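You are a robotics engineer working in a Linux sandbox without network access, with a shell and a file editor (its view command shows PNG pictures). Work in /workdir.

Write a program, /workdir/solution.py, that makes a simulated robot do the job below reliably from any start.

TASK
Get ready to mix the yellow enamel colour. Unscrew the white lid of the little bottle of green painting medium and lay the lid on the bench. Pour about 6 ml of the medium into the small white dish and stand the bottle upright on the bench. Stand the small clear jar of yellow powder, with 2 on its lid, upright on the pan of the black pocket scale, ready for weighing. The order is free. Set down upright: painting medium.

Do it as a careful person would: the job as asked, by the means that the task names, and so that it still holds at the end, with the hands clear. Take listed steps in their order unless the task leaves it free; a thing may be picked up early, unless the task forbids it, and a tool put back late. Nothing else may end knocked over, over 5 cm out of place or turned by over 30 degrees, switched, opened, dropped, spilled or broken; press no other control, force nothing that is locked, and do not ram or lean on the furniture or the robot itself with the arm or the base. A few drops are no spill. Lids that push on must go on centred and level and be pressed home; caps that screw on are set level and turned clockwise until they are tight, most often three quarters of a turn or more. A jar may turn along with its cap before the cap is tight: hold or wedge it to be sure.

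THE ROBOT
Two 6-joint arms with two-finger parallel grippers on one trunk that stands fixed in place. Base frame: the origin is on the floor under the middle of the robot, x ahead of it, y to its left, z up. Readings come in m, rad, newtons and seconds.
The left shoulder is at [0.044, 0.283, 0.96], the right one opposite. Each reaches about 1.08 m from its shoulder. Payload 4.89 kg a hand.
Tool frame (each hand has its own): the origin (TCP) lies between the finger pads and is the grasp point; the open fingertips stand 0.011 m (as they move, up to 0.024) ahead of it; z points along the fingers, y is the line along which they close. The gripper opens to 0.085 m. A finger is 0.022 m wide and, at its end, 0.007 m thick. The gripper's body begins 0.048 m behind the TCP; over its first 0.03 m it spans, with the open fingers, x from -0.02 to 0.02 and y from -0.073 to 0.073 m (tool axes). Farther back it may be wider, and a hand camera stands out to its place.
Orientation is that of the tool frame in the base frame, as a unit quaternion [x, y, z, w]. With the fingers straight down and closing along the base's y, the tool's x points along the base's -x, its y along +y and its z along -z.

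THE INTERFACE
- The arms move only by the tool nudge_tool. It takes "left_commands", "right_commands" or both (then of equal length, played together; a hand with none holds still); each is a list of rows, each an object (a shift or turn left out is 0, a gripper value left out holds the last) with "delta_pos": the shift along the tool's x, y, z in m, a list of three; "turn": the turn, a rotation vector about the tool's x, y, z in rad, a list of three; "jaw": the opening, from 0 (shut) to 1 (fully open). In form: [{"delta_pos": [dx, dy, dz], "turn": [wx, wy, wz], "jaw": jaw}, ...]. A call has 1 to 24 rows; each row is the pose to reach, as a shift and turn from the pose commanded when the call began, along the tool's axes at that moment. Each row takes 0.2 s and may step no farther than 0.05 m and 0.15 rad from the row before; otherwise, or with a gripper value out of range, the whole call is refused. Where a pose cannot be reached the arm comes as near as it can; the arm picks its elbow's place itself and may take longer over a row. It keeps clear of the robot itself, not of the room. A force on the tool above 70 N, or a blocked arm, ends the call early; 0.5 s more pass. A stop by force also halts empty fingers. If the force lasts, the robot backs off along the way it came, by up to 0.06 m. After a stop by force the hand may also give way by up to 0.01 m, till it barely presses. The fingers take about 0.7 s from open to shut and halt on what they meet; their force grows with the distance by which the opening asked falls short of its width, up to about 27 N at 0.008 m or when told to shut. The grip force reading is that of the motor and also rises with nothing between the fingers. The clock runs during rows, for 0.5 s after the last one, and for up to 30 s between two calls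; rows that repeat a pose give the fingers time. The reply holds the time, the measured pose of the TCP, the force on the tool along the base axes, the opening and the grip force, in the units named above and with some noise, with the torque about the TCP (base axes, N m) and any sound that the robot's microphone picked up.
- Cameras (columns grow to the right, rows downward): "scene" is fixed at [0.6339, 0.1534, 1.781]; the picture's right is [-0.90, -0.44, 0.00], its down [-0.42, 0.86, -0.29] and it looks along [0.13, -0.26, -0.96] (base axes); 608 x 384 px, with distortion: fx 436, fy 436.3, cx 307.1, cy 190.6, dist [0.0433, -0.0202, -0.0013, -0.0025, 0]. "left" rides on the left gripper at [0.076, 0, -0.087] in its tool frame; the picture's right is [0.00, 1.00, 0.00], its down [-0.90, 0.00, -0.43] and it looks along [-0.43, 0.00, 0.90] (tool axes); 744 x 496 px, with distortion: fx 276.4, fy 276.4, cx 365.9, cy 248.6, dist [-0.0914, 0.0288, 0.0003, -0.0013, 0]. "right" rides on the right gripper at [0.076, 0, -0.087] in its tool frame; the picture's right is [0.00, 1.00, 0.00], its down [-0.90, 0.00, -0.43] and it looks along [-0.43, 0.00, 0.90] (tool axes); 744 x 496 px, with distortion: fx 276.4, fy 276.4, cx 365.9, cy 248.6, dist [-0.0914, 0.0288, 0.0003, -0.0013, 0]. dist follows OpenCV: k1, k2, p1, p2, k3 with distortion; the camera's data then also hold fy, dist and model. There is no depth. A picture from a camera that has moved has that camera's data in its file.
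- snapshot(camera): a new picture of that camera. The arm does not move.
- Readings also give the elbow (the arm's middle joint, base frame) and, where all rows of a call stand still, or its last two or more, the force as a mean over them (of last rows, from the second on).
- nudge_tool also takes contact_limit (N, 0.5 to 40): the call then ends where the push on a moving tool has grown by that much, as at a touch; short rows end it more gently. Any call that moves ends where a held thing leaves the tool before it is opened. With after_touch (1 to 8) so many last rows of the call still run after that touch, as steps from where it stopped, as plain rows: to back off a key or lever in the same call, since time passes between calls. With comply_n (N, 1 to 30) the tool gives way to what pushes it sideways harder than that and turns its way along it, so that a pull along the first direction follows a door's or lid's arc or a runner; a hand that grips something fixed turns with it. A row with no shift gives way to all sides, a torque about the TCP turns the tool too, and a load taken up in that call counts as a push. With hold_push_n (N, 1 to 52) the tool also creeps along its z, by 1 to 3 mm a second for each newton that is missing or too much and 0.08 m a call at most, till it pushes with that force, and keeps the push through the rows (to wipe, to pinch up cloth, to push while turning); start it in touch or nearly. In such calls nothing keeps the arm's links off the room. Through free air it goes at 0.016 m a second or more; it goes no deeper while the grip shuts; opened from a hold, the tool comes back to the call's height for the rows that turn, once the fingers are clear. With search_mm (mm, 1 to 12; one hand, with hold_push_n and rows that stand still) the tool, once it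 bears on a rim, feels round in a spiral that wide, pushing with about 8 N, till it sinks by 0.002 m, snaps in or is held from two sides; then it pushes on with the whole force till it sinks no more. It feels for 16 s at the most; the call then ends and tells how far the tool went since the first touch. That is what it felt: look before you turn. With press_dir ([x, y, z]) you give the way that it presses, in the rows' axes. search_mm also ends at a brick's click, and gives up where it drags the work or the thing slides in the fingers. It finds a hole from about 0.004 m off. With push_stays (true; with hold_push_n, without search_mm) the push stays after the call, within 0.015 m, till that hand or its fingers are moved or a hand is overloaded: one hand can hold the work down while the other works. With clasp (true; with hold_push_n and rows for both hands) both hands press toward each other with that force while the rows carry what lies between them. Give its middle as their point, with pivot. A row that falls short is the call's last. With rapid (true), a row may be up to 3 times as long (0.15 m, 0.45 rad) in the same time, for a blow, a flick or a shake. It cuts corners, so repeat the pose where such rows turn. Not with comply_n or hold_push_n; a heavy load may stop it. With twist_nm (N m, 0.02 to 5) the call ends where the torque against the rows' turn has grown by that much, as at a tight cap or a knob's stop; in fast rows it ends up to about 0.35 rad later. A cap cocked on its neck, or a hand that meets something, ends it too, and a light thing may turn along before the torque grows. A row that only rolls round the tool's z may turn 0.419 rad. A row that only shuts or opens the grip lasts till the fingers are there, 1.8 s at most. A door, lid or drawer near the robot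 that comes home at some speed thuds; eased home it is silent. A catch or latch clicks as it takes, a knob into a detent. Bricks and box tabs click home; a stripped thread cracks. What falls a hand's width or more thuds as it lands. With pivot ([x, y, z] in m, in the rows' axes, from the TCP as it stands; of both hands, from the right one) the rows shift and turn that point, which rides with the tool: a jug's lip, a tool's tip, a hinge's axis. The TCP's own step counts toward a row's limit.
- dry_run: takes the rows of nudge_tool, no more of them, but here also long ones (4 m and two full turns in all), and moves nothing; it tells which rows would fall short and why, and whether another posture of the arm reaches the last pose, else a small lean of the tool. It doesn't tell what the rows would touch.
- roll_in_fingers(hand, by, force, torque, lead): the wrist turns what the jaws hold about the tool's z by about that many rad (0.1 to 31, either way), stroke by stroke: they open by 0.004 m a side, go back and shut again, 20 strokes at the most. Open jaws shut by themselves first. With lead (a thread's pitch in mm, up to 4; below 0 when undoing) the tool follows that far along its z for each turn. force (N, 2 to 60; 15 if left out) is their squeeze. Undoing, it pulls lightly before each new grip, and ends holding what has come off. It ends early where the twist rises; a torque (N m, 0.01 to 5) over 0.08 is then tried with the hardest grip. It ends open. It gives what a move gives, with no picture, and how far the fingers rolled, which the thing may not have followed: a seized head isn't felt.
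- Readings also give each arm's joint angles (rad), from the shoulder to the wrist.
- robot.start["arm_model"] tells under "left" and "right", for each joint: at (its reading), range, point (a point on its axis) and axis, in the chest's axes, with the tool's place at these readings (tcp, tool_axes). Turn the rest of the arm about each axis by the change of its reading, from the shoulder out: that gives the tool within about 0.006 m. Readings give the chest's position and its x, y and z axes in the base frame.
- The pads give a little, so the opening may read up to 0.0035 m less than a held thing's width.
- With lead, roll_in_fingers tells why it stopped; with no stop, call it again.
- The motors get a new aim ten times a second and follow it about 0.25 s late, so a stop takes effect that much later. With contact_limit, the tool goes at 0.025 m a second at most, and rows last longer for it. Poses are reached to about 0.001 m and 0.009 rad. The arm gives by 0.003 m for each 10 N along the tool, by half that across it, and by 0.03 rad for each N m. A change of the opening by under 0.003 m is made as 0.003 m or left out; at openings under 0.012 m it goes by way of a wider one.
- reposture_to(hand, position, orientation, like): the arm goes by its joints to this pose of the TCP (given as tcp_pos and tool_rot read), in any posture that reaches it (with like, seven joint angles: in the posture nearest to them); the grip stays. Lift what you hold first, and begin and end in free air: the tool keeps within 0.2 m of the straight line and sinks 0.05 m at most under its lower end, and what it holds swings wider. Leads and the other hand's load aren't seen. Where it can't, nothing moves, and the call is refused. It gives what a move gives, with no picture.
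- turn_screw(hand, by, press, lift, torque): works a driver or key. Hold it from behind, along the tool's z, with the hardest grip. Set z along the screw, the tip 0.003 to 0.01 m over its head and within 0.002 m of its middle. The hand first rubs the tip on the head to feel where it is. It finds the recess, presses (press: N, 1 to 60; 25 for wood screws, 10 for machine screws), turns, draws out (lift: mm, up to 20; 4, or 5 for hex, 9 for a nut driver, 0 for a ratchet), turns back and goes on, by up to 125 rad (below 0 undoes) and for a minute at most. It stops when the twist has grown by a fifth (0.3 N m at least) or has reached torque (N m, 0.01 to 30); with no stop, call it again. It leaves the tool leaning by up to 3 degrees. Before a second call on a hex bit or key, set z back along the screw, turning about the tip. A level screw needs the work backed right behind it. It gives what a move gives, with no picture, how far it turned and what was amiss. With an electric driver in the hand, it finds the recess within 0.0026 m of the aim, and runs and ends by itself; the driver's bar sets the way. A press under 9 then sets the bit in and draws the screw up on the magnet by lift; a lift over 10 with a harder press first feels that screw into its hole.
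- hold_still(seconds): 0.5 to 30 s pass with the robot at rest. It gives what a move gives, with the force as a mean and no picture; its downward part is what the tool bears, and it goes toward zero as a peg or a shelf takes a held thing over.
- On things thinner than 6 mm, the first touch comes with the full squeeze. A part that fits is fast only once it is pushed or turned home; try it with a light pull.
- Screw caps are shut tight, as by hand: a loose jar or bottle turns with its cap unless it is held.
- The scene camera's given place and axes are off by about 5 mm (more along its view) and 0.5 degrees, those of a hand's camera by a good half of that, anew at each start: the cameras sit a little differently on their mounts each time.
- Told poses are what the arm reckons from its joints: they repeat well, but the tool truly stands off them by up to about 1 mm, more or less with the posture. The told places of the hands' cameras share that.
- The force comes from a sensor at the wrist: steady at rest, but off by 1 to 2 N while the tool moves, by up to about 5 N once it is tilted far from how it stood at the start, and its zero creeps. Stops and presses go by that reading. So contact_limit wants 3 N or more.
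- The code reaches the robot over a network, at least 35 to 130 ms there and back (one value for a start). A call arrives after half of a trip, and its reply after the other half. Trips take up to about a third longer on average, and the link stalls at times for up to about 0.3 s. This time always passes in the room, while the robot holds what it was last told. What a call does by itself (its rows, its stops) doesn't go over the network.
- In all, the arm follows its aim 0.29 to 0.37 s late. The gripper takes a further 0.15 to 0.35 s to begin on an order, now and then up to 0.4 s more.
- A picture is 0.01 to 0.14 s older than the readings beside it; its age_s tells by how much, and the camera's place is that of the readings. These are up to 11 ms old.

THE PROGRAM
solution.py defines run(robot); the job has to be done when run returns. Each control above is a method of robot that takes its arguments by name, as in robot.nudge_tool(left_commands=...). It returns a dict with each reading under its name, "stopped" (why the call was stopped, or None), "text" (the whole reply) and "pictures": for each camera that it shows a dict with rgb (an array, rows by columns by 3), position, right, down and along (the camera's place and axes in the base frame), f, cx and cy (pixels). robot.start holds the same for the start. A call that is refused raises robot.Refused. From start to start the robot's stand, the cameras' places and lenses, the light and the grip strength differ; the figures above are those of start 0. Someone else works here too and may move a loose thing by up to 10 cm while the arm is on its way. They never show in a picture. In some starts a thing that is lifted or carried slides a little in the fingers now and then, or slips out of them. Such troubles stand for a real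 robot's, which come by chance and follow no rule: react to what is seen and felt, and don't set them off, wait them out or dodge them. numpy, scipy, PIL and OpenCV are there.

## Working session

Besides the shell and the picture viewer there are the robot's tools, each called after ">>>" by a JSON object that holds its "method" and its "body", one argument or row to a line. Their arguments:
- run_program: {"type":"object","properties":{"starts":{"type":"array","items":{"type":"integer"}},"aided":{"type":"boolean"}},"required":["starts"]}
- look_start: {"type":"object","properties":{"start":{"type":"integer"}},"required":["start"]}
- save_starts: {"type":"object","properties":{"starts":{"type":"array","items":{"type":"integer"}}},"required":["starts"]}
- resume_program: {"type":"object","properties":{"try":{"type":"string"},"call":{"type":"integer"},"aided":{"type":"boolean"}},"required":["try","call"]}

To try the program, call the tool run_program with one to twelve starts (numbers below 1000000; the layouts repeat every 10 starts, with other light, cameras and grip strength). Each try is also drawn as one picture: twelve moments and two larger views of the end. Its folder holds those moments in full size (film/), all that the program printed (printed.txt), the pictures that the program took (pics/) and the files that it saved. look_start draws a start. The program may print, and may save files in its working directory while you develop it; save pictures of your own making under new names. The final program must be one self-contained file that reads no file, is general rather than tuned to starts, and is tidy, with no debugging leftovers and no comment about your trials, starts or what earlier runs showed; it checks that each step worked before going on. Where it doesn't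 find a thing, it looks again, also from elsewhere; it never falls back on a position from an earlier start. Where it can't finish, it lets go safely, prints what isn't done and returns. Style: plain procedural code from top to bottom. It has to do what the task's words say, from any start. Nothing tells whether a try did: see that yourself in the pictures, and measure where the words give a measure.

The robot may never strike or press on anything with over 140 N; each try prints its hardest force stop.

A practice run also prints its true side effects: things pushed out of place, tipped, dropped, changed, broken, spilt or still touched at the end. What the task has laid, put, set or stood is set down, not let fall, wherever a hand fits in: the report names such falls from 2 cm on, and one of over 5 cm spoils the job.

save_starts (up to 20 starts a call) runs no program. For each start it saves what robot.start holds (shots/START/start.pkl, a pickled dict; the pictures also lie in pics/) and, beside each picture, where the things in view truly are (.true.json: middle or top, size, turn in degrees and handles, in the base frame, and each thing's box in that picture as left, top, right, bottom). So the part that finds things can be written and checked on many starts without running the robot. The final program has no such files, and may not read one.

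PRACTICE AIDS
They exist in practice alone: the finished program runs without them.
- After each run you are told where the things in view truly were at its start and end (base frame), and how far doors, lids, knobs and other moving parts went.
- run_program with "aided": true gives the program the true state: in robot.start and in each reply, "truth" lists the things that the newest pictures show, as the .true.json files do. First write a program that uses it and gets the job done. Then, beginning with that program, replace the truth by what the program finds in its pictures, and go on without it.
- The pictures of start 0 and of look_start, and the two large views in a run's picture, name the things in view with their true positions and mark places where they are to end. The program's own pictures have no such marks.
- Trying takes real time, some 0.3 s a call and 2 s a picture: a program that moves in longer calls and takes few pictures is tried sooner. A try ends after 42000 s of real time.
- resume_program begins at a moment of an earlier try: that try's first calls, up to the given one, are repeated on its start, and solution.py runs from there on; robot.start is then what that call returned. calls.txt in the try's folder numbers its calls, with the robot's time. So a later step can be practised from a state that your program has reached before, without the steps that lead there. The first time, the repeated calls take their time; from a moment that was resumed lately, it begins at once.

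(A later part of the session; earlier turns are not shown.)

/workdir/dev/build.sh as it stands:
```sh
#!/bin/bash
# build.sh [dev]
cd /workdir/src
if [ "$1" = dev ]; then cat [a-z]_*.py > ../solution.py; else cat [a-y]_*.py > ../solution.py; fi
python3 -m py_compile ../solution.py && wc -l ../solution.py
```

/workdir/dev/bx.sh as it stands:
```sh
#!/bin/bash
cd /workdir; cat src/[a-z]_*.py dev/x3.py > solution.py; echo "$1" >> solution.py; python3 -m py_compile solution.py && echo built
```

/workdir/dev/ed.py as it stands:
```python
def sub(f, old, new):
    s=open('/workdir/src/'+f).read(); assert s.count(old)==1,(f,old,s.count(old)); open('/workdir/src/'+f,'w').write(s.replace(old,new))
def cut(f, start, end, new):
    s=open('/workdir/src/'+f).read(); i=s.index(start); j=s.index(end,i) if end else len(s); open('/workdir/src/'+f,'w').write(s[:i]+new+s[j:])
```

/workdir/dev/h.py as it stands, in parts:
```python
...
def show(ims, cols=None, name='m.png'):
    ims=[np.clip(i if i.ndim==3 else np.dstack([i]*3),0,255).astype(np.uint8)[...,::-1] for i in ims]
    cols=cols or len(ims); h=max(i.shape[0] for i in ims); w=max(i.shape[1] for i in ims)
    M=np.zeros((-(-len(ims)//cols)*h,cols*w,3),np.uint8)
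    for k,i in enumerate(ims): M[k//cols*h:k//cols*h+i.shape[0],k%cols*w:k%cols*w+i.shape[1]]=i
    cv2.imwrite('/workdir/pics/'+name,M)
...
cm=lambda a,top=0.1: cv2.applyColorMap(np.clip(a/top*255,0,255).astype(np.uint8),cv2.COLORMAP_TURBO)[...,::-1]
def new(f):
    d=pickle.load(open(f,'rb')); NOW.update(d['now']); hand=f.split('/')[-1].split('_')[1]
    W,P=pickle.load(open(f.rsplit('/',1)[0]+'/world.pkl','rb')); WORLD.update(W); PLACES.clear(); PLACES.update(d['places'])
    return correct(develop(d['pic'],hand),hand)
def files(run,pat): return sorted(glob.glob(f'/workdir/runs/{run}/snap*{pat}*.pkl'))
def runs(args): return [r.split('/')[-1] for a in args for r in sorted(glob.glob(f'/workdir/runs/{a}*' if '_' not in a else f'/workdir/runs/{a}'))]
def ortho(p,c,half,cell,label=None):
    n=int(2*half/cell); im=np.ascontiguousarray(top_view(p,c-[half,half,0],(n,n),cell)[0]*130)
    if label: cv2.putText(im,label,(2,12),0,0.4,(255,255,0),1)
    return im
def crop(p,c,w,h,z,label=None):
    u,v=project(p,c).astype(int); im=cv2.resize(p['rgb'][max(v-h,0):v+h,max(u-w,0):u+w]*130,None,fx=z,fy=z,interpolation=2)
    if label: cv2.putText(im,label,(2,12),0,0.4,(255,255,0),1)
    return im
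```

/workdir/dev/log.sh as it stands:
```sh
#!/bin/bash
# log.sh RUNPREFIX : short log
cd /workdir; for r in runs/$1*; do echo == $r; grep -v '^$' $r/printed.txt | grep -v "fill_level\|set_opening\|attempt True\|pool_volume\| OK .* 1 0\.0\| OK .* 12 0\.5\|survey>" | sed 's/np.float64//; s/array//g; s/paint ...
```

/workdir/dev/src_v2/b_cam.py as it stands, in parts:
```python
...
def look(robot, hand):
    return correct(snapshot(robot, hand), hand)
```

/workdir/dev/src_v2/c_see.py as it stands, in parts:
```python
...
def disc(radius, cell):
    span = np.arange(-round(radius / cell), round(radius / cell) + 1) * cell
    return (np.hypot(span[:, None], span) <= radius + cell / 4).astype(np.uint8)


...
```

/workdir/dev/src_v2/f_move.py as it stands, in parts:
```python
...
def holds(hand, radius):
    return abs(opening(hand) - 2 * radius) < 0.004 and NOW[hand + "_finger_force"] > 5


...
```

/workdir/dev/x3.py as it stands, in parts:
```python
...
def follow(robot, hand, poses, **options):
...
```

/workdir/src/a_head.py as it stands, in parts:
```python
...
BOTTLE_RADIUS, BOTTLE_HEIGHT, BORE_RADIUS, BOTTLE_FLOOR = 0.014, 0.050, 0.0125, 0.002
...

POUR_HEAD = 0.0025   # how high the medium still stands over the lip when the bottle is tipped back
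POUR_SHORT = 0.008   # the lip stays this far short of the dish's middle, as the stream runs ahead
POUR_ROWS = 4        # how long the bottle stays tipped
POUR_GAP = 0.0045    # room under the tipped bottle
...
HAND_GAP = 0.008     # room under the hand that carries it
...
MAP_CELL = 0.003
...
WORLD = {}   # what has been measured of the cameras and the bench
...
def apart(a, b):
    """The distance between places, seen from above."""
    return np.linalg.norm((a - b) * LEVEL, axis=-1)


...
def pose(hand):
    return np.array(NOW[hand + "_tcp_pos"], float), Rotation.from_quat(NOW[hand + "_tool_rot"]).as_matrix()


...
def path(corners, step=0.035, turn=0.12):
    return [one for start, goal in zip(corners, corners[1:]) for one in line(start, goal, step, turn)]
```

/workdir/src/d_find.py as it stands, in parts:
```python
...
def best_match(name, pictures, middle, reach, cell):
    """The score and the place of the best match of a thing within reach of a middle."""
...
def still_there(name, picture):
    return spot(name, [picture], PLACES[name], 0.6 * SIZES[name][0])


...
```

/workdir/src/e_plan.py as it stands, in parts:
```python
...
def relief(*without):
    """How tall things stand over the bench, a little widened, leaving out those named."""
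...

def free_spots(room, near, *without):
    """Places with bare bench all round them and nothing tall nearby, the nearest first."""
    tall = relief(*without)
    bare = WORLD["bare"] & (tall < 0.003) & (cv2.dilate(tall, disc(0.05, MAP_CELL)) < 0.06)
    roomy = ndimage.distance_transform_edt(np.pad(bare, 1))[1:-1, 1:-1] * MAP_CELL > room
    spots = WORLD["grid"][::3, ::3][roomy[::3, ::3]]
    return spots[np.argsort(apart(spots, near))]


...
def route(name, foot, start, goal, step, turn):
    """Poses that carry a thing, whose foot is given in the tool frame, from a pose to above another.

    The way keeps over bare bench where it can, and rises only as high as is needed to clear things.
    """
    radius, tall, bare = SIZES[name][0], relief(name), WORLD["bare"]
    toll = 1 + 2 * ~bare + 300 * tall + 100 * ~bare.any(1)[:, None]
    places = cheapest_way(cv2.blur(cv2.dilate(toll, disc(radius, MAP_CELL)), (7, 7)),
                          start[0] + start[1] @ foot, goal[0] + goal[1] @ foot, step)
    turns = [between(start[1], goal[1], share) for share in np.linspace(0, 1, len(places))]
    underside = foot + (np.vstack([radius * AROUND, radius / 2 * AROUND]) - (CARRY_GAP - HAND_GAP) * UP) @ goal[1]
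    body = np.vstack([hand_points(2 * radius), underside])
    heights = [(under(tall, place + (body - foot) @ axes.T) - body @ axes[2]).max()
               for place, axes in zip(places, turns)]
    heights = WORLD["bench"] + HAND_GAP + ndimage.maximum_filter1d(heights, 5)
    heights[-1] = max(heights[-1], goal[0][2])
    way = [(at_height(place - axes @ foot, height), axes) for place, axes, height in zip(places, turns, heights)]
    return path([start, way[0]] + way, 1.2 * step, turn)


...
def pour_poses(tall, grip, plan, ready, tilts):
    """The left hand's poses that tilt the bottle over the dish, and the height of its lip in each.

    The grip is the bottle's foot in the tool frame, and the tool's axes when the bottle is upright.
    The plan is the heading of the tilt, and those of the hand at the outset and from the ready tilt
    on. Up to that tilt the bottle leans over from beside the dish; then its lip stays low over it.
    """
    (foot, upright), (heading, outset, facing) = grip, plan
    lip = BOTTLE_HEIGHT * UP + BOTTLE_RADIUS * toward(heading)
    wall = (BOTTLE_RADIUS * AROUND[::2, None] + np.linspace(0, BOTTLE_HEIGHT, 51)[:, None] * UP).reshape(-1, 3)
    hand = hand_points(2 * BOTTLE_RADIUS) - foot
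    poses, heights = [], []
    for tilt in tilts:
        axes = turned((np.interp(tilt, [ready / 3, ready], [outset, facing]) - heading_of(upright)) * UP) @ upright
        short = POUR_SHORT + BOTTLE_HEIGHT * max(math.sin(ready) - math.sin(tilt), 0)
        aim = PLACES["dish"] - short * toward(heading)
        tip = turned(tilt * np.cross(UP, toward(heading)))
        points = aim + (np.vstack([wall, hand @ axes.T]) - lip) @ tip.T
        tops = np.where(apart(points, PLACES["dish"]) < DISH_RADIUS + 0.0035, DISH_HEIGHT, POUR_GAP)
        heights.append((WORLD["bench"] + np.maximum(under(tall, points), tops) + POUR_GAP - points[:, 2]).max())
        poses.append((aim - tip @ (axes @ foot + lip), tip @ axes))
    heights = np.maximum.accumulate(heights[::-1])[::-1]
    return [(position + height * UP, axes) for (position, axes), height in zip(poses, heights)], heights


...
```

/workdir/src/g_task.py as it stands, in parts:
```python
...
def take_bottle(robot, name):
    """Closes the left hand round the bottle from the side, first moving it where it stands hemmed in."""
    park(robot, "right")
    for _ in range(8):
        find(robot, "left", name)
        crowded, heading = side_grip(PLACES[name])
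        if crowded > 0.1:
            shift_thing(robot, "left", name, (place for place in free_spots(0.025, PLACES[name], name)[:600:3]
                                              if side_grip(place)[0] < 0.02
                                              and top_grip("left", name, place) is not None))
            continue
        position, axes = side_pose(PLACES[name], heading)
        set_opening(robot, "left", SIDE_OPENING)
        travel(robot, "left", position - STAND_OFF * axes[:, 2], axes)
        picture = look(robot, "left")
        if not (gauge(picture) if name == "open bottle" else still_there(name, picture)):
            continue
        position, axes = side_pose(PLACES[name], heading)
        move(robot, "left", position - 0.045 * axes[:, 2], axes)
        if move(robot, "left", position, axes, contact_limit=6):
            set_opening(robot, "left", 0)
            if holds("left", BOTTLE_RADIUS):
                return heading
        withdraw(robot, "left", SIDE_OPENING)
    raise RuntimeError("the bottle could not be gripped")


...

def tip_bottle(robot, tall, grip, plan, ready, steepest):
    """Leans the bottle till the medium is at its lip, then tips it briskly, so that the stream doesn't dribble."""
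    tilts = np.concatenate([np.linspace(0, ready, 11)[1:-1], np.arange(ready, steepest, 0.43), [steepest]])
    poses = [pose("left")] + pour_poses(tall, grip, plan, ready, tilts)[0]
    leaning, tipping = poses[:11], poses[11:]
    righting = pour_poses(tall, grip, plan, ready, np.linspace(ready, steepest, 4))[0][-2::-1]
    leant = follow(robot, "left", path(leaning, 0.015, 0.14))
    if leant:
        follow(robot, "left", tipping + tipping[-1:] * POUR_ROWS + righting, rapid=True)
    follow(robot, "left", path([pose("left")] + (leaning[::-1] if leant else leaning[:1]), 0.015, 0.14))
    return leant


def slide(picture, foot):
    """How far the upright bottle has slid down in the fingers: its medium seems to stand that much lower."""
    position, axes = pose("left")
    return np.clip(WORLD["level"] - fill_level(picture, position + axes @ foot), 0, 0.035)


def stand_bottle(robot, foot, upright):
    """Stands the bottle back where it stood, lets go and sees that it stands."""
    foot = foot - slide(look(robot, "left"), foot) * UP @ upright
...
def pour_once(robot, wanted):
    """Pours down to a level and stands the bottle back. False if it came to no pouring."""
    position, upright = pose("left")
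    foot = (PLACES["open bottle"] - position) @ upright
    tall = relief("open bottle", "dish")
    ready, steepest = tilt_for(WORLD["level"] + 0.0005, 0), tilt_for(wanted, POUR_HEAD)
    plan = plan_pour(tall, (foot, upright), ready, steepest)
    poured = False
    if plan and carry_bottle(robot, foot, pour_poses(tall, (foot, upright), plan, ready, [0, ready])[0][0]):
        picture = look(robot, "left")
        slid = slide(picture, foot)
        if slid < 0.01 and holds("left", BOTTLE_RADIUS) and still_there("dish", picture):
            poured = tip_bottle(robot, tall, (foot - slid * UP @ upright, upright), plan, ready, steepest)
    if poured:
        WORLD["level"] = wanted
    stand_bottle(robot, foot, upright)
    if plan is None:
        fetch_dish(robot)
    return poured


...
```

```bash
cd /workdir; grep -h " pan " runs/02[4-9]*/printed.txt | awk '$5<0.45{print $4,$5,$6,$7,$8}' | tr '\n' ';'; cat > /tmp/e.py <<'EOF'
exec(open('/workdir/dev/ed.py').read())
sub('e_plan.py','''    heights = WORLD["bench"] + HAND_GAP + ndimage.maximum_filter1d(heights, 5)
    heights[-1] = max(heights[-1], goal[0][2])
''','''    heights = np.maximum(WORLD["bench"] + HAND_GAP + ndimage.maximum_filter1d(heights, 5), goal[0][2] + HAND_GAP / 2)
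''')
sub('g_task.py','''    leant = follow(robot, "left", path(leaning, 0.015, 0.14))
    if leant:
        follow(''','''    leant = follow(robot, "left", path(leaning, 0.015, 0.14))
    aimed = leant and holds("left", BOTTLE_RADIUS) and still_there("dish", look(robot, "left"))
    if aimed:
        follow(''')
sub('g_task.py','''    return leant
''','''    return aimed
''')
sub('a_head.py','POUR_HEAD = 0.0025 ','POUR_HEAD = 0.0024 ')
EOF
python3 /tmp/e.py; dev/bx.sh 'MOVES={"dish":("right",[0.04,-0.09,0])}'
```

```text
OK 0.24 [ 0.728 -0.328;OK 0.24 [ 0.628 -0.328;OK 0.24 [ 0.678 -0.278;OK 0.24 [ 0.728 -0.328;OK 0.24 [ 0.726 -0.328;OK 0.42 [ 0.732 -0.33;OK 0.24 [ 0.626 -0.328;OK 0.26 [ 0.68 -0.28;OK 0.33 [ 0.684 -0.28;OK 0.24 [ 0.726 -0.328;OK 0.30 [ 0.726 -0.33;OK 0.25 [ 0.626 -0.33;OK 0.44 [ 0.634 -0.33;OK 0.25 [ 0.676 -0.28;OK 0.24 [ 0.624 -0.33;OK 0.24 [ 0.726 -0.33;OK 0.23 [ 0.626 -0.328;OK 0.37 [ 0.632 -0.33;OK 0.37 [ 0.634 -0.33;OK 0.44 [ 0.632 -0.338;OK 0.25 [ 0.628 -0.336;OK 0.39 [ 0.734 -0.33;OK 0.24 [ 0.726 -0.33;OK 0.30 [ 0.726 -0.33;built
```

>>> {"method": "run_program", "body": {
  "starts": [26,27],
  "aided": true
}}

```text
start 26: the program ran to its end; ended at 485 s after 235 calls; force stops 0; side effects: none; picture: runs/030_start26/film.png
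truly, at the start (base frame, m): painting medium bottle middle [0.75, 0.03, 0.825], turned -90.0 degrees; white mixing dish middle [0.85, -0.11, 0.81], turned -90.0 degrees; work bench top [0.93, 0.2, 0.8], turned -90.0 degrees; yellow powder jar middle [0.831, 0.167, 0.809], turned -90.0 degrees; scale pan top [0.735, -0.33, 0.819], turned -90.0 degrees; mixing spatula middle [0.668, 0.097, 0.804], turned -92.0 degrees; powder spoon middle [0.7, 0.101, 0.803], turned -86.0 degrees; sky blue paint pot lid middle [0.715, -0.172, 0.827], turned -90.0 degrees; leaf green paint pot lid middle [0.715, -0.116, 0.827], turned -90.0 degrees; sky blue paint pot middle [0.715, -0.172, 0.815], turned -90.0 degrees; painting medium bottle lid middle [0.75, 0.03, 0.846], turned -90.0 degrees; red paint pot lid middle [0.715, -0.06, 0.827], turned -90.0 degrees; leaf green paint pot middle [0.715, -0.116, 0.815], turned -90.0 degrees; jar lid middle [0.831, 0.167, 0.815], turned -90.0 degrees; red paint pot middle [0.715, -0.06, 0.815], turned -90.0 degrees; jar lid middle [0.831, 0.09, 0.815], turned -90.0 degrees
truly, at the end (base frame, m): painting medium bottle middle [0.751, 0.03, 0.825], turned -89.0 degrees; white mixing dish middle [0.922, -0.079, 0.81], turned -87.0 degrees; work bench top [0.93, 0.2, 0.8], turned -90.0 degrees; yellow powder jar middle [0.73, -0.33, 0.828], turned -95.0 degrees; scale pan top [0.735, -0.33, 0.819], turned -90.0 degrees; distilled water bottle lid middle [0.695, -0.59, 0.93], turned -90.0 degrees; jar lid middle [0.73, -0.33, 0.834], turned -95.0 degrees; distilled water bottle middle [0.695, -0.59, 0.867], turned -90.0 degrees; firing timer middle [0.73, -0.47, 0.81], turned -90.0 degrees; timer dial middle [0.746, -0.481, 0.827],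 turned to 0.0 degrees (shut 0.0, open 300.0); timer start key middle [0.758, -0.446, 0.819], slid to -0.0 (shut 0.0, open 0.002); pocket scale middle [0.755, -0.33, 0.809], turned -90.0 degrees; sky blue paint pot lid middle [0.715, -0.172, 0.827], turned -90.0 degrees; scale power key middle [0.801, -0.362, 0.815], slid to -0.0 (shut 0.0, open 0.002); sky blue paint pot middle [0.715, -0.172, 0.815], turned -90.0 degrees
truly, parts that move: scale tare key slides from 0 (shut) to 2 (open) mm: -0 at the start, -0 to -0 on the way, -0 at the end; scale power key slides from 0 (shut) to 2 (open) mm: -0 at the start, -0 to -0 on the way, -0 at the end; timer start key slides from 0 (shut) to 2 (open) mm: -0 at the start, -0 to -0 on the way, -0 at the end; timer dial turns from 0 (shut) to 300 (open) degrees: 0 at the start, 0 to 0 on the way, 0 at the end


























































































































































































































































































































































































































































































































































































































































































































































































































































































































































































































































































































































































































































































































































































































































































































































































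

















































































































































































































































































































































































































































































































































































































































































































































































































































































































 END 485.1 [True, True, True, 'L37.3', 'S0.0', 'S0.0', 'L25.3', 5.45, 5.28, 4.25, True]

start 27: the program ran to its end; ended at 830 s after 414 calls; force stops 0; side effects: dish white was pushed out of place; picture: runs/030_start27/film.png
truly, at the start (base frame, m): painting medium bottle middle [0.65, 0.03, 0.825], turned -90.0 degrees; white mixing dish middle [0.75, -0.11, 0.81], turned -90.0 degrees; work bench top [0.83, 0.2, 0.8], turned -90.0 degrees; yellow powder jar middle [0.731, 0.167, 0.809], turned -90.0 degrees; scale pan top [0.635, -0.33, 0.819], turned -90.0 degrees; sky blue paint pot lid middle [0.615, -0.172, 0.827], turned -90.0 degrees; sky blue paint pot middle [0.615, -0.172, 0.815], turned -90.0 degrees; pocket scale middle [0.655, -0.33, 0.809], turned -90.0 degrees; leaf green paint pot lid middle [0.615, -0.116, 0.827], turned -90.0 degrees; scale tare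 key middle [0.701, -0.298, 0.815], slid to -0.0 (shut 0.0, open 0.002); leaf green paint pot middle [0.615, -0.116, 0.815], turned -90.0 degrees; scale power key middle [0.701, -0.362, 0.815], slid to -0.0 (shut 0.0, open 0.002); mixing spatula middle [0.568, 0.097, 0.804], turned -92.0 degrees; powder spoon middle [0.6, 0.101, 0.803], turned -86.0 degrees; red paint pot lid middle [0.615, -0.06, 0.827], turned -90.0 degrees; painting medium bottle lid middle [0.65, 0.03, 0.846], turned -90.0 degrees
truly, at the end (base frame, m): painting medium bottle middle [0.65, 0.039, 0.825], turned -84.0 degrees; white mixing dish middle [0.756, -0.235, 0.81], turned -151.0 degrees; work bench top [0.83, 0.2, 0.8], turned -90.0 degrees; yellow powder jar middle [0.629, -0.33, 0.828], turned -90.0 degrees; scale pan top [0.635, -0.33, 0.819], turned -90.0 degrees; distilled water bottle lid middle [0.595, -0.59, 0.93], turned -90.0 degrees; jar lid middle [0.629, -0.33, 0.834], turned -90.0 degrees; distilled water bottle middle [0.595, -0.59, 0.867], turned -90.0 degrees; timer dial middle [0.646, -0.481, 0.827], turned to 0.0 degrees (shut 0.0, open 300.0); firing timer middle [0.63, -0.47, 0.81], turned -90.0 degrees; timer start key middle [0.658, -0.446, 0.819], slid to -0.0 (shut 0.0, open 0.002); pocket scale middle [0.655, -0.33, 0.809], turned -90.0 degrees; scale power key middle [0.701, -0.362, 0.815], slid to -0.0 (shut 0.0, open 0.002); sky blue paint pot lid middle [0.615, -0.172, 0.827], turned -90.0 degrees; scale tare key middle [0.701, -0.298, 0.815], slid to -0.0 (shut 0.0, open 0.002); painting medium bottle lid middle [0.642, -0.21, 0.805], turned 155.0 degrees
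truly, parts that move: scale tare key slides from 0 (shut) to 2 (open) mm: -0 at the start, -0 to -0 on the way, -0 at the end; scale power key slides from 0 (shut) to 2 (open) mm: -0 at the start, -0 to -0 on the way, -0 at the end; timer start key slides from 0 (shut) to 2 (open) mm: -0 at the start, -0 to -0 on the way, -0 at the end; timer dial turns from 0 (shut) to 300 (open) degrees: 0 at the start, 0 to 0 on the way, 0 at the end





































































































































































































































































































































































































































































































































































































































































































































































































































































































































































































































































































































































































































































































































































































































































































































































































































































































































































































































































































































































































































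






























































































































































































 END 829.7 [True, True, True, 'L37.4', 'S0.0', 'S0.0', 'L37.4', 0.0, 0.0, 0.0, 'L37.5', 'S0.0', 'S0.0', 'L37.4', 0.0, 0.0, 0.0, 'L37.4', 'S0.0', 'S0.0', 'L37.4', 0.0, 0.0, 0.0, 'L37.5', 'S7.0', 'S6.9', 'L37.5', 0.0, 0.0, 0.0, 'L37.6', 'S0.3', 'S0.3', 'L37.6', 0.0, 0.0, 0.0, 'L37.3', 'S0.1', 'S0.0', 'L37.4', 0.0, 0.0, 0.0, 'L37.7', False, True, True]
```

```bash
cd /workdir; dev/log.sh 030; cat > dev/v19.py <<'EOF'
exec(open('/workdir/dev/h.py').read())
ims=[]
for r in runs(sys.argv[1:]):
    for f in files(r,'tipbottle')[:1]:
        p=new(f)
        s,q=best_match('dish',[p],PLACES['dish'],0.018,0.002); s,q=best_match('dish',[p],q,0.005,0.0005)
        false=max(best_match('dish',[p],PLACES['dish']+d,0.006,0.001)[0] for d in 0.03*AROUND[::9])
        print(r,f'{s:.2f}/{apart(q,PLACES["dish"])*1000:.1f} false {false:.2f}')
        ims.append(crop(dict(p,rgb=p['rgb']*np.where(p['clear'],1,0.6)[...,None]),PLACES['dish']+0.02*UP,110,90,2,r))
show(ims,3)
EOF
python3 dev/v19.py 030
```

```text
== runs/030_start26
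112.5 #14 dish NO 0.20 [ 0.8715 -0.1085 0.7998] 1 0.015
INJECT moved dish [ 0.851 -0.1095 0.79982994] [ 0.8515 -0.1095 0.79982994]
126.0 #16 dish NO 0.24 [ 0.8695 -0.1215 0.7998] 1 0.015
130.5 #17 dish NO 0.21 [ 0.86 -0.109 0.7998] 1 0.015
130.5 #17 dish OK 0.84 [ 0.924 -0.0785 0.7998] 2 0.18
130.5 #17 dish OK 0.84 [ 0.924 -0.0785 0.7998] 2 0.02
 TRUTH 359.3 open_bottle>unscrew>move | bottle lid [0.747 0. 0.867] tilt 0 yaw -48.0 ['right'] [-0.4 0.1 18.6]
401.8 gauge (True, ([0.7507, 0.0296, 0.7998]), (37.3))
407.8 plan_pour (([-95.1, -91.1, -65.1]), ([44.3, 68.4]))
421.3 slide 0.0
432.1 slide 0.0
447.0 gauge (True, ([0.7514, 0.0296, 0.7998]), (25.3))
 END 485.1 [True, True, True, 'L37.3', 'S0.0', 'S0.0', 'L25.3', 5.45, 5.28, 4.25, True]
== runs/030_start27
INJECT moved dish [ 0.75 -0.111 0.79987006] [ 0.7536 -0.2348 0.79987006]
138.3 #16 dish NO 0.13 [ 0.7685 -0.1175 0.7999] 1 0.015
142.8 #17 dish NO 0.11 [ 0.767 -0.1125 0.7999] 1 0.015
142.8 #17 dish OK 0.92 [ 0.7555 -0.2345 0.7999] 2 0.18
142.8 #17 dish OK 0.92 [ 0.7555 -0.2345 0.7999] 2 0.02
 TRUTH 310.5 open_bottle>unscrew>move | bottle lid [ 0.649 -0.001 0.87 ] tilt 0 yaw -76.0 ['right'] [ 0.6 -0.9 15.4]
 TRUTH 316.2 open_bottle>carry_over | bottle lid [ 0.67 -0.142 0.833] tilt 2 yaw -161.0 ['right'] [-0.5 -0.4 11.9]
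 TRUTH 319.1 open_bottle>carry_over | bottle lid [ 0.655 -0.216 0.829] tilt 2 yaw 155.0 ['right'] [-0.5 -0.2 7.3]
329.3 #29 lid NO 0.89 [ 0.6415 -0.2107 0.7999] 1 0.01
333.8 #30 lid NO 0.91 [ 0.6415 -0.2107 0.7999] 1 0.01
333.8 #30 lid OK 0.90 [ 0.6415 -0.2107 0.7999] 2 0.18
333.8 #30 lid OK 0.90 [ 0.6415 -0.2107 0.7999] 2 0.02
359.3 gauge (True, ([0.6498, 0.0291, 0.7999]), (37.4))
364.9 plan_pour (([-125.3, -95.3, -101.3]), ([44.1, 68.3]))
375.9 slide 0.0
375.9 #34 dish NO 0.12 [ 0.7735 -0.2355 0.7999] 1 0.015
377.3 slide 0.0
393.2 gauge (True, ([0.6498, 0.0291, 0.7999]), (37.4))
432.5 gauge (True, ([0.65 , 0.0294, 0.7999]), (37.5))
438.3 plan_pour (([-125., -95., -101.]), ([43.8, 68.3]))
449.4 slide 0.0
449.4 #43 dish NO 0.17 [ 0.776 -0.235 0.7999] 1 0.015
450.8 slide 0.0
 TRUTH 459.5 pour_dose>pour_once>stand_bottle>carry_bottle | bottle [0.65 0.032 0.836] tilt 1 yaw -86.0 ['left'] [ 1.8 0.2 10.8]
468.4 gauge (True, ([0.6505, 0.0314, 0.7999]), (37.4))
507.6 gauge (True, ([0.6506, 0.0311, 0.7999]), (37.4))
513.4 plan_pour (([-125.1, -95.1, -107.1]), ([44.1, 68.3]))
524.6 slide 0.0
524.6 #52 dish NO 0.21 [ 0.775 -0.2345 0.7999] 1 0.015
526.1 slide 0.0
 TRUTH 534.6 pour_dose>pour_once>stand_bottle>carry_bottle | bottle [0.65 0.034 0.834] tilt 1 yaw -84.0 ['left'] [ 0.4 -0.1 9.5]
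543.3 gauge (True, ([0.6501, 0.0331, 0.7999]), (37.4))
582.2 gauge (True, ([0.6502, 0.0333, 0.7999]), (37.5))
588.1 plan_pour (([-125.3, -95.3, -107.3]), ([43.8, 68.3]))
 TRUTH 594.8 pour_dose>pour_once>carry_bottle | bottle [ 0.739 -0.086 0.902] tilt 2 yaw -84.0 ['left'] [ 0.2 -0.5 10.4]
599.0 slide 7.0
599.0 #61 dish NO 0.09 [ 0.768 -0.237 0.7999] 1 0.015
600.5 slide 6.9
617.4 gauge (True, ([0.6499, 0.0364, 0.7999]), (37.5))
656.6 gauge (True, ([0.6497, 0.0365, 0.7999]), (37.6))
661.8 plan_pour (([-123.2, -103.2, -105.2]), ([43.6, 68.3]))
672.5 slide 0.3
672.5 #70 dish NO 0.15 [ 0.7675 -0.2335 0.7999] 1 0.015
673.9 slide 0.3
690.4 gauge (True, ([0.6497, 0.0366, 0.7999]), (37.6))
729.1 gauge (True, ([0.6494, 0.0364, 0.7999]), (37.3))
734.9 plan_pour (([-124.9, -94.9, -100.9]), ([44.3, 68.3]))
745.9 slide 0.1
745.9 #79 dish NO 0.16 [ 0.776 -0.235 0.7999] 1 0.015
747.3 slide 0.0
 TRUTH 753.1 pour_dose>pour_once>stand_bottle>carry_bottle | bottle [ 0.696 -0.044 0.851] tilt 1 yaw -84.0 ['left'] [ 2.1 0.2 11.1]
764.5 gauge (True, ([0.6502, 0.0381, 0.7999]), (37.4))
803.6 gauge (True, ([0.65 , 0.0381, 0.7999]), (37.7))
Not done: pouring the medium and standing the bottle on the bench (the dish holds about 0.0 ml).
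809.4 attempt False
 END 829.7 [True, True, True, 'L37.4', 'S0.0', 'S0.0', 'L37.4', 0.0, 0.0, 0.0, 'L37.5', 'S0.0', 'S0.0', 'L37.4', 0.0, 0.0, 0.0, 'L37.4', 'S0.0', 'S0.0', 'L37.4', 0.0, 0.0
030_start26 0.67/1.6 false 0.19
```

View /workdir/pics/m.png

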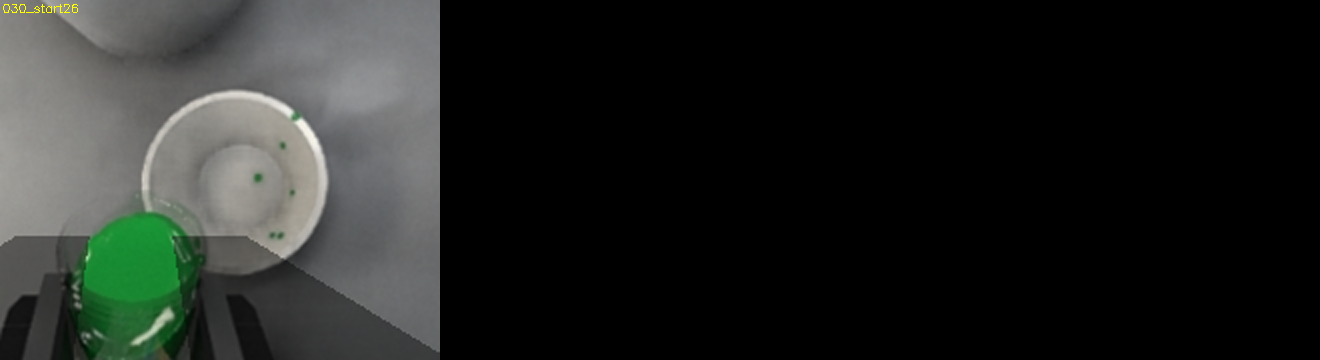

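```bash
cd /workdir; cat > dev/v20.py <<'EOF'
exec(open('/workdir/dev/h.py').read())
ims=[]
p=new(files('030_start27','034')[0]); print(pose('left')[0]); ims.append(cv2.resize(p['rgb']*130,None,fx=0.75,fy=0.75))
p=new(files('030_start26','tipbottle')[0]); print(pose('left')[0]); ims.append(cv2.resize(p['rgb']*130,None,fx=0.75,fy=0.75))
t=relief('open bottle')
p=new(files('030_start26','measurepool')[1]); ims.append(ortho(p,PLACES['dish']+0.005*UP,0.1,0.00054))
im=np.ascontiguousarray(cv2.resize(cm(t,0.1),None,fx=3,fy=3,interpolation=0)); ims.append(im[280:652,260:818])
show(ims,2)
EOF
python3 dev/v20.py
```

```text
[ 0.7894 -0.1748  0.905 ]
[ 0.9211 -0.035   0.8617]
```

View /workdir/pics/m.png

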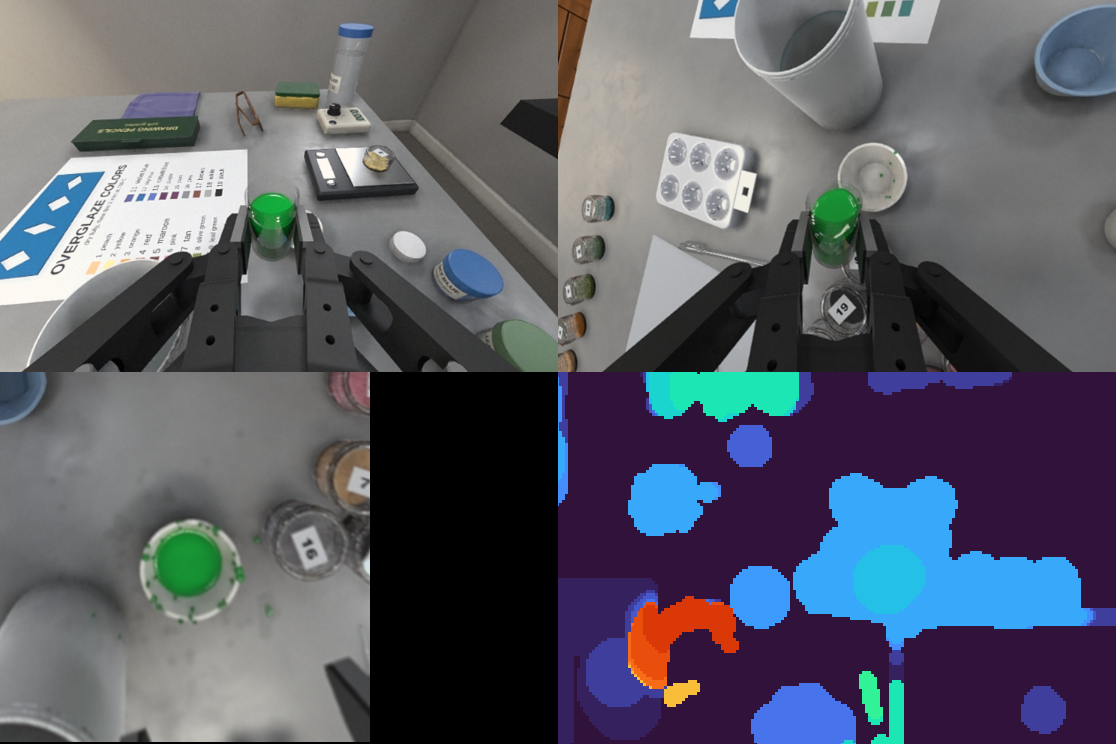

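```bash
cd /workdir; cat > /tmp/e.py <<'EOF'
exec(open('/workdir/dev/ed.py').read())
cut('g_task.py','def tip_bottle','def slide','''def tip_bottle(robot, tall, grip, plan, ready, steepest):
    """Leans the bottle till the medium is near its lip and, if the dish is still there, pours. True if it does.

    It tips briskly, so that the stream doesn't dribble down the glass, and it ends upright.
    """
    def tilted(tilts):
        return pour_poses(tall, grip, plan, ready, tilts)[0]

    poses = tilted(np.append(np.linspace(0, ready, 11)[1:],
                             np.minimum(ready + 0.43 * np.arange(1, POUR_ROWS + 1), steepest)))
    leaning, tipping = [pose("left")] + poses[:-POUR_ROWS], poses[-POUR_ROWS:]
    righting = tilted(np.linspace(ready, steepest, 4))[-2::-1]
    leant = follow(robot, "left", path(leaning, 0.015, 0.14))
    aimed = leant and holds("left", BOTTLE_RADIUS) and still_there("dish", look(robot, "left"))
    if aimed:
        follow(robot, "left", tipping + righting, rapid=True)
    follow(robot, "left", path([pose("left")] + (leaning[::-1] if leant else leaning[:1]), 0.015, 0.14))
    return aimed


''')
sub('g_task.py','''        picture = look(robot, "left")
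        slid = slide(picture, foot)
        if slid < 0.01 and holds("left", BOTTLE_RADIUS) and still_there("dish", picture):
''','''        slid = slide(look(robot, "left"), foot)
        if slid < 0.01:
''')
sub('g_task.py','WORLD["level"] + 0.0005, 0)','WORLD["level"] + 0.0012, 0)')
sub('a_head.py','POUR_ROWS = 4        # how long the bottle stays tipped','POUR_ROWS = 5        # how long the bottle is tipped')
sub('e_plan.py','''    toll = 1 + 2 * ~bare + 300 * tall + 100 * ~bare.any(1)[:, None]
''','''    toll = 1 + 2 * ~bare + 300 * tall + 5 * overshadowed(tall) + 100 * ~bare.any(1)[:, None]
''')
sub('e_plan.py','''(tall < 0.003) & (cv2.dilate(tall, disc(0.05, MAP_CELL)) < 0.06)''','''(tall < 0.003) & ~overshadowed(tall)''')
sub('e_plan.py','''def free_spots(''','''def overshadowed(tall):
    """Where something stands nearby that is tall enough to be in the gripper's way."""
    return cv2.dilate(tall, disc(0.05, MAP_CELL)) > 0.06


def free_spots(''')
EOF
python3 /tmp/e.py; grep -n "still_there(name, picture)" -A2 src/d_find.py
```

```text
111:def still_there(name, picture):
112-    return spot(name, [picture], PLACES[name], 0.6 * SIZES[name][0])
113-
```

```bash
cd /workdir; cat > /tmp/e.py <<'EOF'
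exec(open('/workdir/dev/ed.py').read())
sub('g_task.py','''    leant = follow(robot, "left", path(leaning, 0.015, 0.14))
    aimed = leant and holds("left", BOTTLE_RADIUS) and still_there("dish", look(robot, "left"))
''','''    aim = PLACES["dish"]
    leant = follow(robot, "left", path(leaning, 0.015, 0.14))
    aimed = (leant and still_there("dish", look(robot, "left")) and apart(PLACES["dish"], aim) < 0.006
             and holds("left", BOTTLE_RADIUS))
''')
EOF
python3 /tmp/e.py; dev/build.sh dev
```

```text
1272 ../solution.py
```

>>> {"method": "run_program", "body": {
  "starts": [26,27,28,29,30,31,32,33],
  "aided": true
}}

```text
start 26: the program ran to its end; ended at 459 s after 223 calls; force stops 0; side effects: none; picture: runs/031_start26/film.png
truly, at the start (base frame, m): painting medium bottle middle [0.75, 0.03, 0.825], turned -90.0 degrees; white mixing dish middle [0.85, -0.11, 0.81], turned -90.0 degrees; work bench top [0.93, 0.2, 0.8], turned -90.0 degrees; yellow powder jar middle [0.831, 0.167, 0.809], turned -90.0 degrees; scale pan top [0.735, -0.33, 0.819], turned -90.0 degrees; mixing spatula middle [0.668, 0.097, 0.804], turned -92.0 degrees; powder spoon middle [0.7, 0.101, 0.803], turned -86.0 degrees; sky blue paint pot lid middle [0.715, -0.172, 0.827], turned -90.0 degrees; leaf green paint pot lid middle [0.715, -0.116, 0.827], turned -90.0 degrees; sky blue paint pot middle [0.715, -0.172, 0.815], turned -90.0 degrees; painting medium bottle lid middle [0.75, 0.03, 0.846], turned -90.0 degrees; red paint pot lid middle [0.715, -0.06, 0.827], turned -90.0 degrees; leaf green paint pot middle [0.715, -0.116, 0.815], turned -90.0 degrees; jar lid middle [0.831, 0.167, 0.815], turned -90.0 degrees; red paint pot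 middle [0.715, -0.06, 0.815], turned -90.0 degrees; jar lid middle [0.831, 0.09, 0.815], turned -90.0 degrees
truly, at the end (base frame, m): painting medium bottle middle [0.75, 0.03, 0.825], turned -89.0 degrees; white mixing dish middle [0.85, -0.11, 0.81], turned -90.0 degrees; work bench top [0.93, 0.2, 0.8], turned -90.0 degrees; yellow powder jar middle [0.73, -0.329, 0.828], turned -81.0 degrees; scale pan top [0.735, -0.33, 0.819], turned -90.0 degrees; distilled water bottle lid middle [0.695, -0.59, 0.93], turned -90.0 degrees; jar lid middle [0.73, -0.329, 0.834], turned -81.0 degrees; distilled water bottle middle [0.695, -0.59, 0.867], turned -90.0 degrees; firing timer middle [0.73, -0.47, 0.81], turned -90.0 degrees; timer dial middle [0.746, -0.481, 0.827], turned to 0.0 degrees (shut 0.0, open 300.0); timer start key middle [0.758, -0.446, 0.819], slid to -0.0 (shut 0.0, open 0.002); pocket scale middle [0.755, -0.33, 0.809], turned -90.0 degrees; sky blue paint pot lid middle [0.715, -0.172, 0.827], turned -90.0 degrees; scale power key middle [0.801, -0.362, 0.815], slid to -0.0 (shut 0.0, open 0.002); sky blue paint pot middle [0.715, -0.172, 0.815], turned -90.0 degrees
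truly, parts that move: scale tare key slides from 0 (shut) to 2 (open) mm: -0 at the start, -0 to -0 on the way, -0 at the end; scale power key slides from 0 (shut) to 2 (open) mm: -0 at the start, -0 to -0 on the way, -0 at the end; timer start key slides from 0 (shut) to 2 (open) mm: -0 at the start, -0 to -0 on the way, -0 at the end; timer dial turns from 0 (shut) to 300 (open) degrees: 0 at the start, 0 to 0 on the way, 0 at the end





































































































































































































































































































































































































































































































































































































































































































































































































































































































































































































































































































































































































































































































































































































































































































































































































































































































































































































































































































































































































































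






































































































































































































































































































































































































































































 END 458.5 [True, True, True, 'L37.1', 'S0.0', 'S0.0', 'L25.5', 5.45, 5.82, 5.63, True]

start 27: the program ran to its end; ended at 395 s after 195 calls; force stops 0; side effects: none; picture: runs/031_start27/film.png
truly, at the start (base frame, m): painting medium bottle middle [0.65, 0.03, 0.825], turned -90.0 degrees; white mixing dish middle [0.75, -0.11, 0.81], turned -90.0 degrees; work bench top [0.83, 0.2, 0.8], turned -90.0 degrees; yellow powder jar middle [0.731, 0.167, 0.809], turned -90.0 degrees; scale pan top [0.635, -0.33, 0.819], turned -90.0 degrees; sky blue paint pot lid middle [0.615, -0.172, 0.827], turned -90.0 degrees; sky blue paint pot middle [0.615, -0.172, 0.815], turned -90.0 degrees; pocket scale middle [0.655, -0.33, 0.809], turned -90.0 degrees; leaf green paint pot lid middle [0.615, -0.116, 0.827], turned -90.0 degrees; scale tare key middle [0.701, -0.298, 0.815], slid to -0.0 (shut 0.0, open 0.002); leaf green paint pot middle [0.615, -0.116, 0.815], turned -90.0 degrees; scale power key middle [0.701, -0.362, 0.815], slid to -0.0 (shut 0.0, open 0.002); mixing spatula middle [0.568, 0.097, 0.804], turned -92.0 degrees; powder spoon middle [0.6, 0.101, 0.803], turned -86.0 degrees; red paint pot lid middle [0.615, -0.06, 0.827], turned -90.0 degrees; painting medium bottle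 lid middle [0.65, 0.03, 0.846], turned -90.0 degrees
truly, at the end (base frame, m): painting medium bottle middle [0.65, 0.032, 0.825], turned -86.0 degrees; white mixing dish middle [0.75, -0.11, 0.81], turned -90.0 degrees; work bench top [0.83, 0.2, 0.8], turned -90.0 degrees; yellow powder jar middle [0.631, -0.33, 0.828], turned -90.0 degrees; scale pan top [0.635, -0.33, 0.819], turned -90.0 degrees; distilled water bottle lid middle [0.595, -0.59, 0.93], turned -90.0 degrees; jar lid middle [0.631, -0.33, 0.834], turned -90.0 degrees; distilled water bottle middle [0.595, -0.59, 0.867], turned -90.0 degrees; timer dial middle [0.646, -0.481, 0.827], turned to 0.0 degrees (shut 0.0, open 300.0); firing timer middle [0.63, -0.47, 0.81], turned -90.0 degrees; timer start key middle [0.658, -0.446, 0.819], slid to -0.0 (shut 0.0, open 0.002); pocket scale middle [0.655, -0.33, 0.809], turned -90.0 degrees; scale power key middle [0.701, -0.362, 0.815], slid to -0.0 (shut 0.0, open 0.002); sky blue paint pot lid middle [0.615, -0.172, 0.827], turned -90.0 degrees; scale tare key middle [0.701, -0.298, 0.815], slid to -0.0 (shut 0.0, open 0.002); clear flux jar lid middle [0.74, 0.515, 0.839], turned -90.0 degrees
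truly, parts that move: scale tare key slides from 0 (shut) to 2 (open) mm: -0 at the start, -0 to -0 on the way, -0 at the end; scale power key slides from 0 (shut) to 2 (open) mm: -0 at the start, -0 to -0 on the way, -0 at the end; timer start key slides from 0 (shut) to 2 (open) mm: -0 at the start, -0 to -0 on the way, -0 at the end; timer dial turns from 0 (shut) to 300 (open) degrees: 0 at the start, 0 to 0 on the way, 0 at the end





































































































































































































































































































































































































































































































































































































































































































































































































































































































































































































































































































































































































































































































































































































































































































































































































































































































































































































































































































































































































































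








































































































































































































































































































































































































































































 END 395.3 [True, True, True, 'L37.4', 'S0.0', 'S0.0', 'L25.2', 5.82, 6.0, 6.0, True]

start 28: the program ran to its end; ended at 436 s after 222 calls; force stops 0; side effects: none; picture: runs/031_start28/film.png
truly, at the start (base frame, m): painting medium bottle middle [0.7, 0.08, 0.825], turned -90.0 degrees; white mixing dish middle [0.8, -0.06, 0.81], turned -90.0 degrees; work bench top [0.88, 0.25, 0.8], turned -90.0 degrees; yellow powder jar middle [0.781, 0.217, 0.809], turned -90.0 degrees; scale pan top [0.685, -0.28, 0.819], turned -90.0 degrees; mixing spatula middle [0.618, 0.148, 0.804], turned -92.0 degrees; sky blue paint pot lid middle [0.665, -0.122, 0.827], turned -90.0 degrees; powder spoon middle [0.65, 0.151, 0.803], turned -86.0 degrees; leaf green paint pot lid middle [0.665, -0.066, 0.827], turned -90.0 degrees; sky blue paint pot middle [0.665, -0.122, 0.815], turned -90.0 degrees; leaf green paint pot middle [0.665, -0.066, 0.815], turned -90.0 degrees; red paint pot lid middle [0.665, -0.01, 0.827], turned -90.0 degrees; painting medium bottle lid middle [0.7, 0.08, 0.846], turned -90.0 degrees; red paint pot middle [0.665, -0.01, 0.815], turned -90.0 degrees; jar lid middle [0.781, 0.217, 0.815], turned -90.0 degrees; pocket scale middle [0.705, -0.28, 0.809], turned -90.0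 degrees
truly, at the end (base frame, m): painting medium bottle middle [0.7, 0.081, 0.825], turned -91.0 degrees; white mixing dish middle [0.8, -0.06, 0.81], turned -90.0 degrees; work bench top [0.88, 0.25, 0.8], turned -90.0 degrees; yellow powder jar middle [0.679, -0.279, 0.828], turned -75.0 degrees; scale pan top [0.685, -0.28, 0.819], turned -90.0 degrees; distilled water bottle lid middle [0.645, -0.54, 0.93], turned -90.0 degrees; distilled water bottle middle [0.645, -0.54, 0.867], turned -90.0 degrees; timer dial middle [0.696, -0.431, 0.827], turned to 0.0 degrees (shut 0.0, open 300.0); jar lid middle [0.679, -0.279, 0.834], turned -75.0 degrees; firing timer middle [0.68, -0.42, 0.81], turned -90.0 degrees; timer start key middle [0.708, -0.396, 0.819], slid to -0.0 (shut 0.0, open 0.002); pocket scale middle [0.705, -0.28, 0.809], turned -90.0 degrees; mixing spatula middle [0.618, 0.148, 0.804], turned -92.0 degrees; powder spoon middle [0.65, 0.151, 0.803], turned -86.0 degrees; scale power key middle [0.751, -0.312, 0.815], slid to -0.0 (shut 0.0, open 0.002); sponge middle [0.75, -0.53, 0.816]
truly, parts that move: scale tare key slides from 0 (shut) to 2 (open) mm: -0 at the start, -0 to -0 on the way, -0 at the end; scale power key slides from 0 (shut) to 2 (open) mm: -0 at the start, -0 to -0 on the way, -0 at the end; timer start key slides from 0 (shut) to 2 (open) mm: -0 at the start, -0 to -0 on the way, -0 at the end; timer dial turns from 0 (shut) to 300 (open) degrees: 0 at the start, 0 to 0 on the way, 0 at the end























































































































































































































































































































































































































































































































































































































































































































































































































































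




















































































































































































































































































































































































































































































































































































































































































































































































































































































































































































































































































































































































































































































































































































































































































































































































































































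 END 435.9 [True, True, True, 'L37.2', 'S0.3', 'S0.0', 'L24.9', 5.63, 5.82, 5.82, True]

start 29: the program ran to its end; ended at 443 s after 223 calls; force stops 0; side effects: none; picture: runs/031_start29/film.png
truly, at the start (base frame, m): painting medium bottle middle [0.75, 0.03, 0.825], turned -90.0 degrees; white mixing dish middle [0.85, -0.11, 0.81], turned -90.0 degrees; work bench top [0.93, 0.2, 0.8], turned -90.0 degrees; yellow powder jar middle [0.831, 0.167, 0.809], turned -90.0 degrees; scale pan top [0.735, -0.33, 0.819], turned -90.0 degrees; mixing spatula middle [0.668, 0.097, 0.804], turned -92.0 degrees; powder spoon middle [0.7, 0.101, 0.803], turned -86.0 degrees; painting medium bottle lid middle [0.75, 0.03, 0.846], turned -90.0 degrees; jar lid middle [0.831, 0.167, 0.815], turned -90.0 degrees; jar lid middle [0.831, 0.09, 0.815], turned -90.0 degrees; sky blue paint pot lid middle [0.715, -0.172, 0.827], turned -90.0 degrees; red powder jar middle [0.831, 0.09, 0.809], turned -90.0 degrees; leaf green paint pot lid middle [0.715, -0.116, 0.827], turned -90.0 degrees; sky blue paint pot middle [0.715, -0.172, 0.815], turned -90.0 degrees; jar lid middle [0.841, 0.052, 0.815], turned -90.0 degrees; jar lid middle [0.911, 0.212, 0.815], turned -90.0 degrees
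truly, at the end (base frame, m): painting medium bottle middle [0.75, 0.029, 0.825], turned -89.0 degrees; white mixing dish middle [0.85, -0.11, 0.81], turned -90.0 degrees; work bench top [0.93, 0.2, 0.8], turned -90.0 degrees; yellow powder jar middle [0.73, -0.33, 0.828], turned -94.0 degrees; scale pan top [0.735, -0.33, 0.819], turned -90.0 degrees; distilled water bottle lid middle [0.695, -0.59, 0.93], turned -90.0 degrees; jar lid middle [0.73, -0.33, 0.834], turned -94.0 degrees; distilled water bottle middle [0.695, -0.59, 0.867], turned -90.0 degrees; firing timer middle [0.73, -0.47, 0.81], turned -90.0 degrees; timer dial middle [0.746, -0.481, 0.827], turned to 0.0 degrees (shut 0.0, open 300.0); timer start key middle [0.758, -0.446, 0.819], slid to -0.0 (shut 0.0, open 0.002); pocket scale middle [0.755, -0.33, 0.809], turned -90.0 degrees; sky blue paint pot lid middle [0.715, -0.172, 0.827], turned -90.0 degrees; scale power key middle [0.801, -0.362, 0.815], slid to -0.0 (shut 0.0, open 0.002); sky blue paint pot middle [0.715, -0.172, 0.815], turned -90.0 degrees
truly, parts that move: scale tare key slides from 0 (shut) to 2 (open) mm: -0 at the start, -0 to -0 on the way, -0 at the end; scale power key slides from 0 (shut) to 2 (open) mm: -0 at the start, -0 to -0 on the way, -0 at the end; timer start key slides from 0 (shut) to 2 (open) mm: -0 at the start, -0 to -0 on the way, -0 at the end; timer dial turns from 0 (shut) to 300 (open) degrees: 0 at the start, 0 to 0 on the way, 0 at the end






















































































































































































































































































































































































































































































































































































































































































































































































































































































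





















































































































































































































































































































































































































































































































































































































































































































































































































































































































































































































































































































































































































































































































































































































































































































































































































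 END 443.3 [True, True, True, 'L37.0', 'S0.0', 'S0.0', 'L24.8', 5.63, 5.82, 5.82, True]

start 30: the program ran to its end; ended at 451 s after 223 calls; force stops 0; side effects: none; picture: runs/031_start30/film.png
truly, at the start (base frame, m): painting medium bottle middle [0.75, 0.03, 0.825], turned -90.0 degrees; white mixing dish middle [0.85, -0.11, 0.81], turned -90.0 degrees; work bench top [0.93, 0.2, 0.8], turned -90.0 degrees; yellow powder jar middle [0.831, 0.167, 0.809], turned -90.0 degrees; scale pan top [0.735, -0.33, 0.819], turned -90.0 degrees; sky blue paint pot lid middle [0.715, -0.172, 0.827], turned -90.0 degrees; sky blue paint pot middle [0.715, -0.172, 0.815], turned -90.0 degrees; pocket scale middle [0.755, -0.33, 0.809], turned -90.0 degrees; mixing spatula middle [0.668, 0.098, 0.804], turned -92.0 degrees; leaf green paint pot lid middle [0.715, -0.116, 0.827], turned -90.0 degrees; powder spoon middle [0.7, 0.101, 0.803], turned -86.0 degrees; distilled water bottle lid middle [0.695, -0.59, 0.93], turned -90.0 degrees; leaf green paint pot middle [0.715, -0.116, 0.815], turned -90.0 degrees; scale tare key middle [0.801, -0.298, 0.815], slid to -0.0 (shut 0.0, open 0.002); timer start key middle [0.758, -0.446, 0.819], slid to -0.0 (shut 0.0, open 0.002); firing timer middle [0.73, -0.47, 0.81], turned -90.0 degrees
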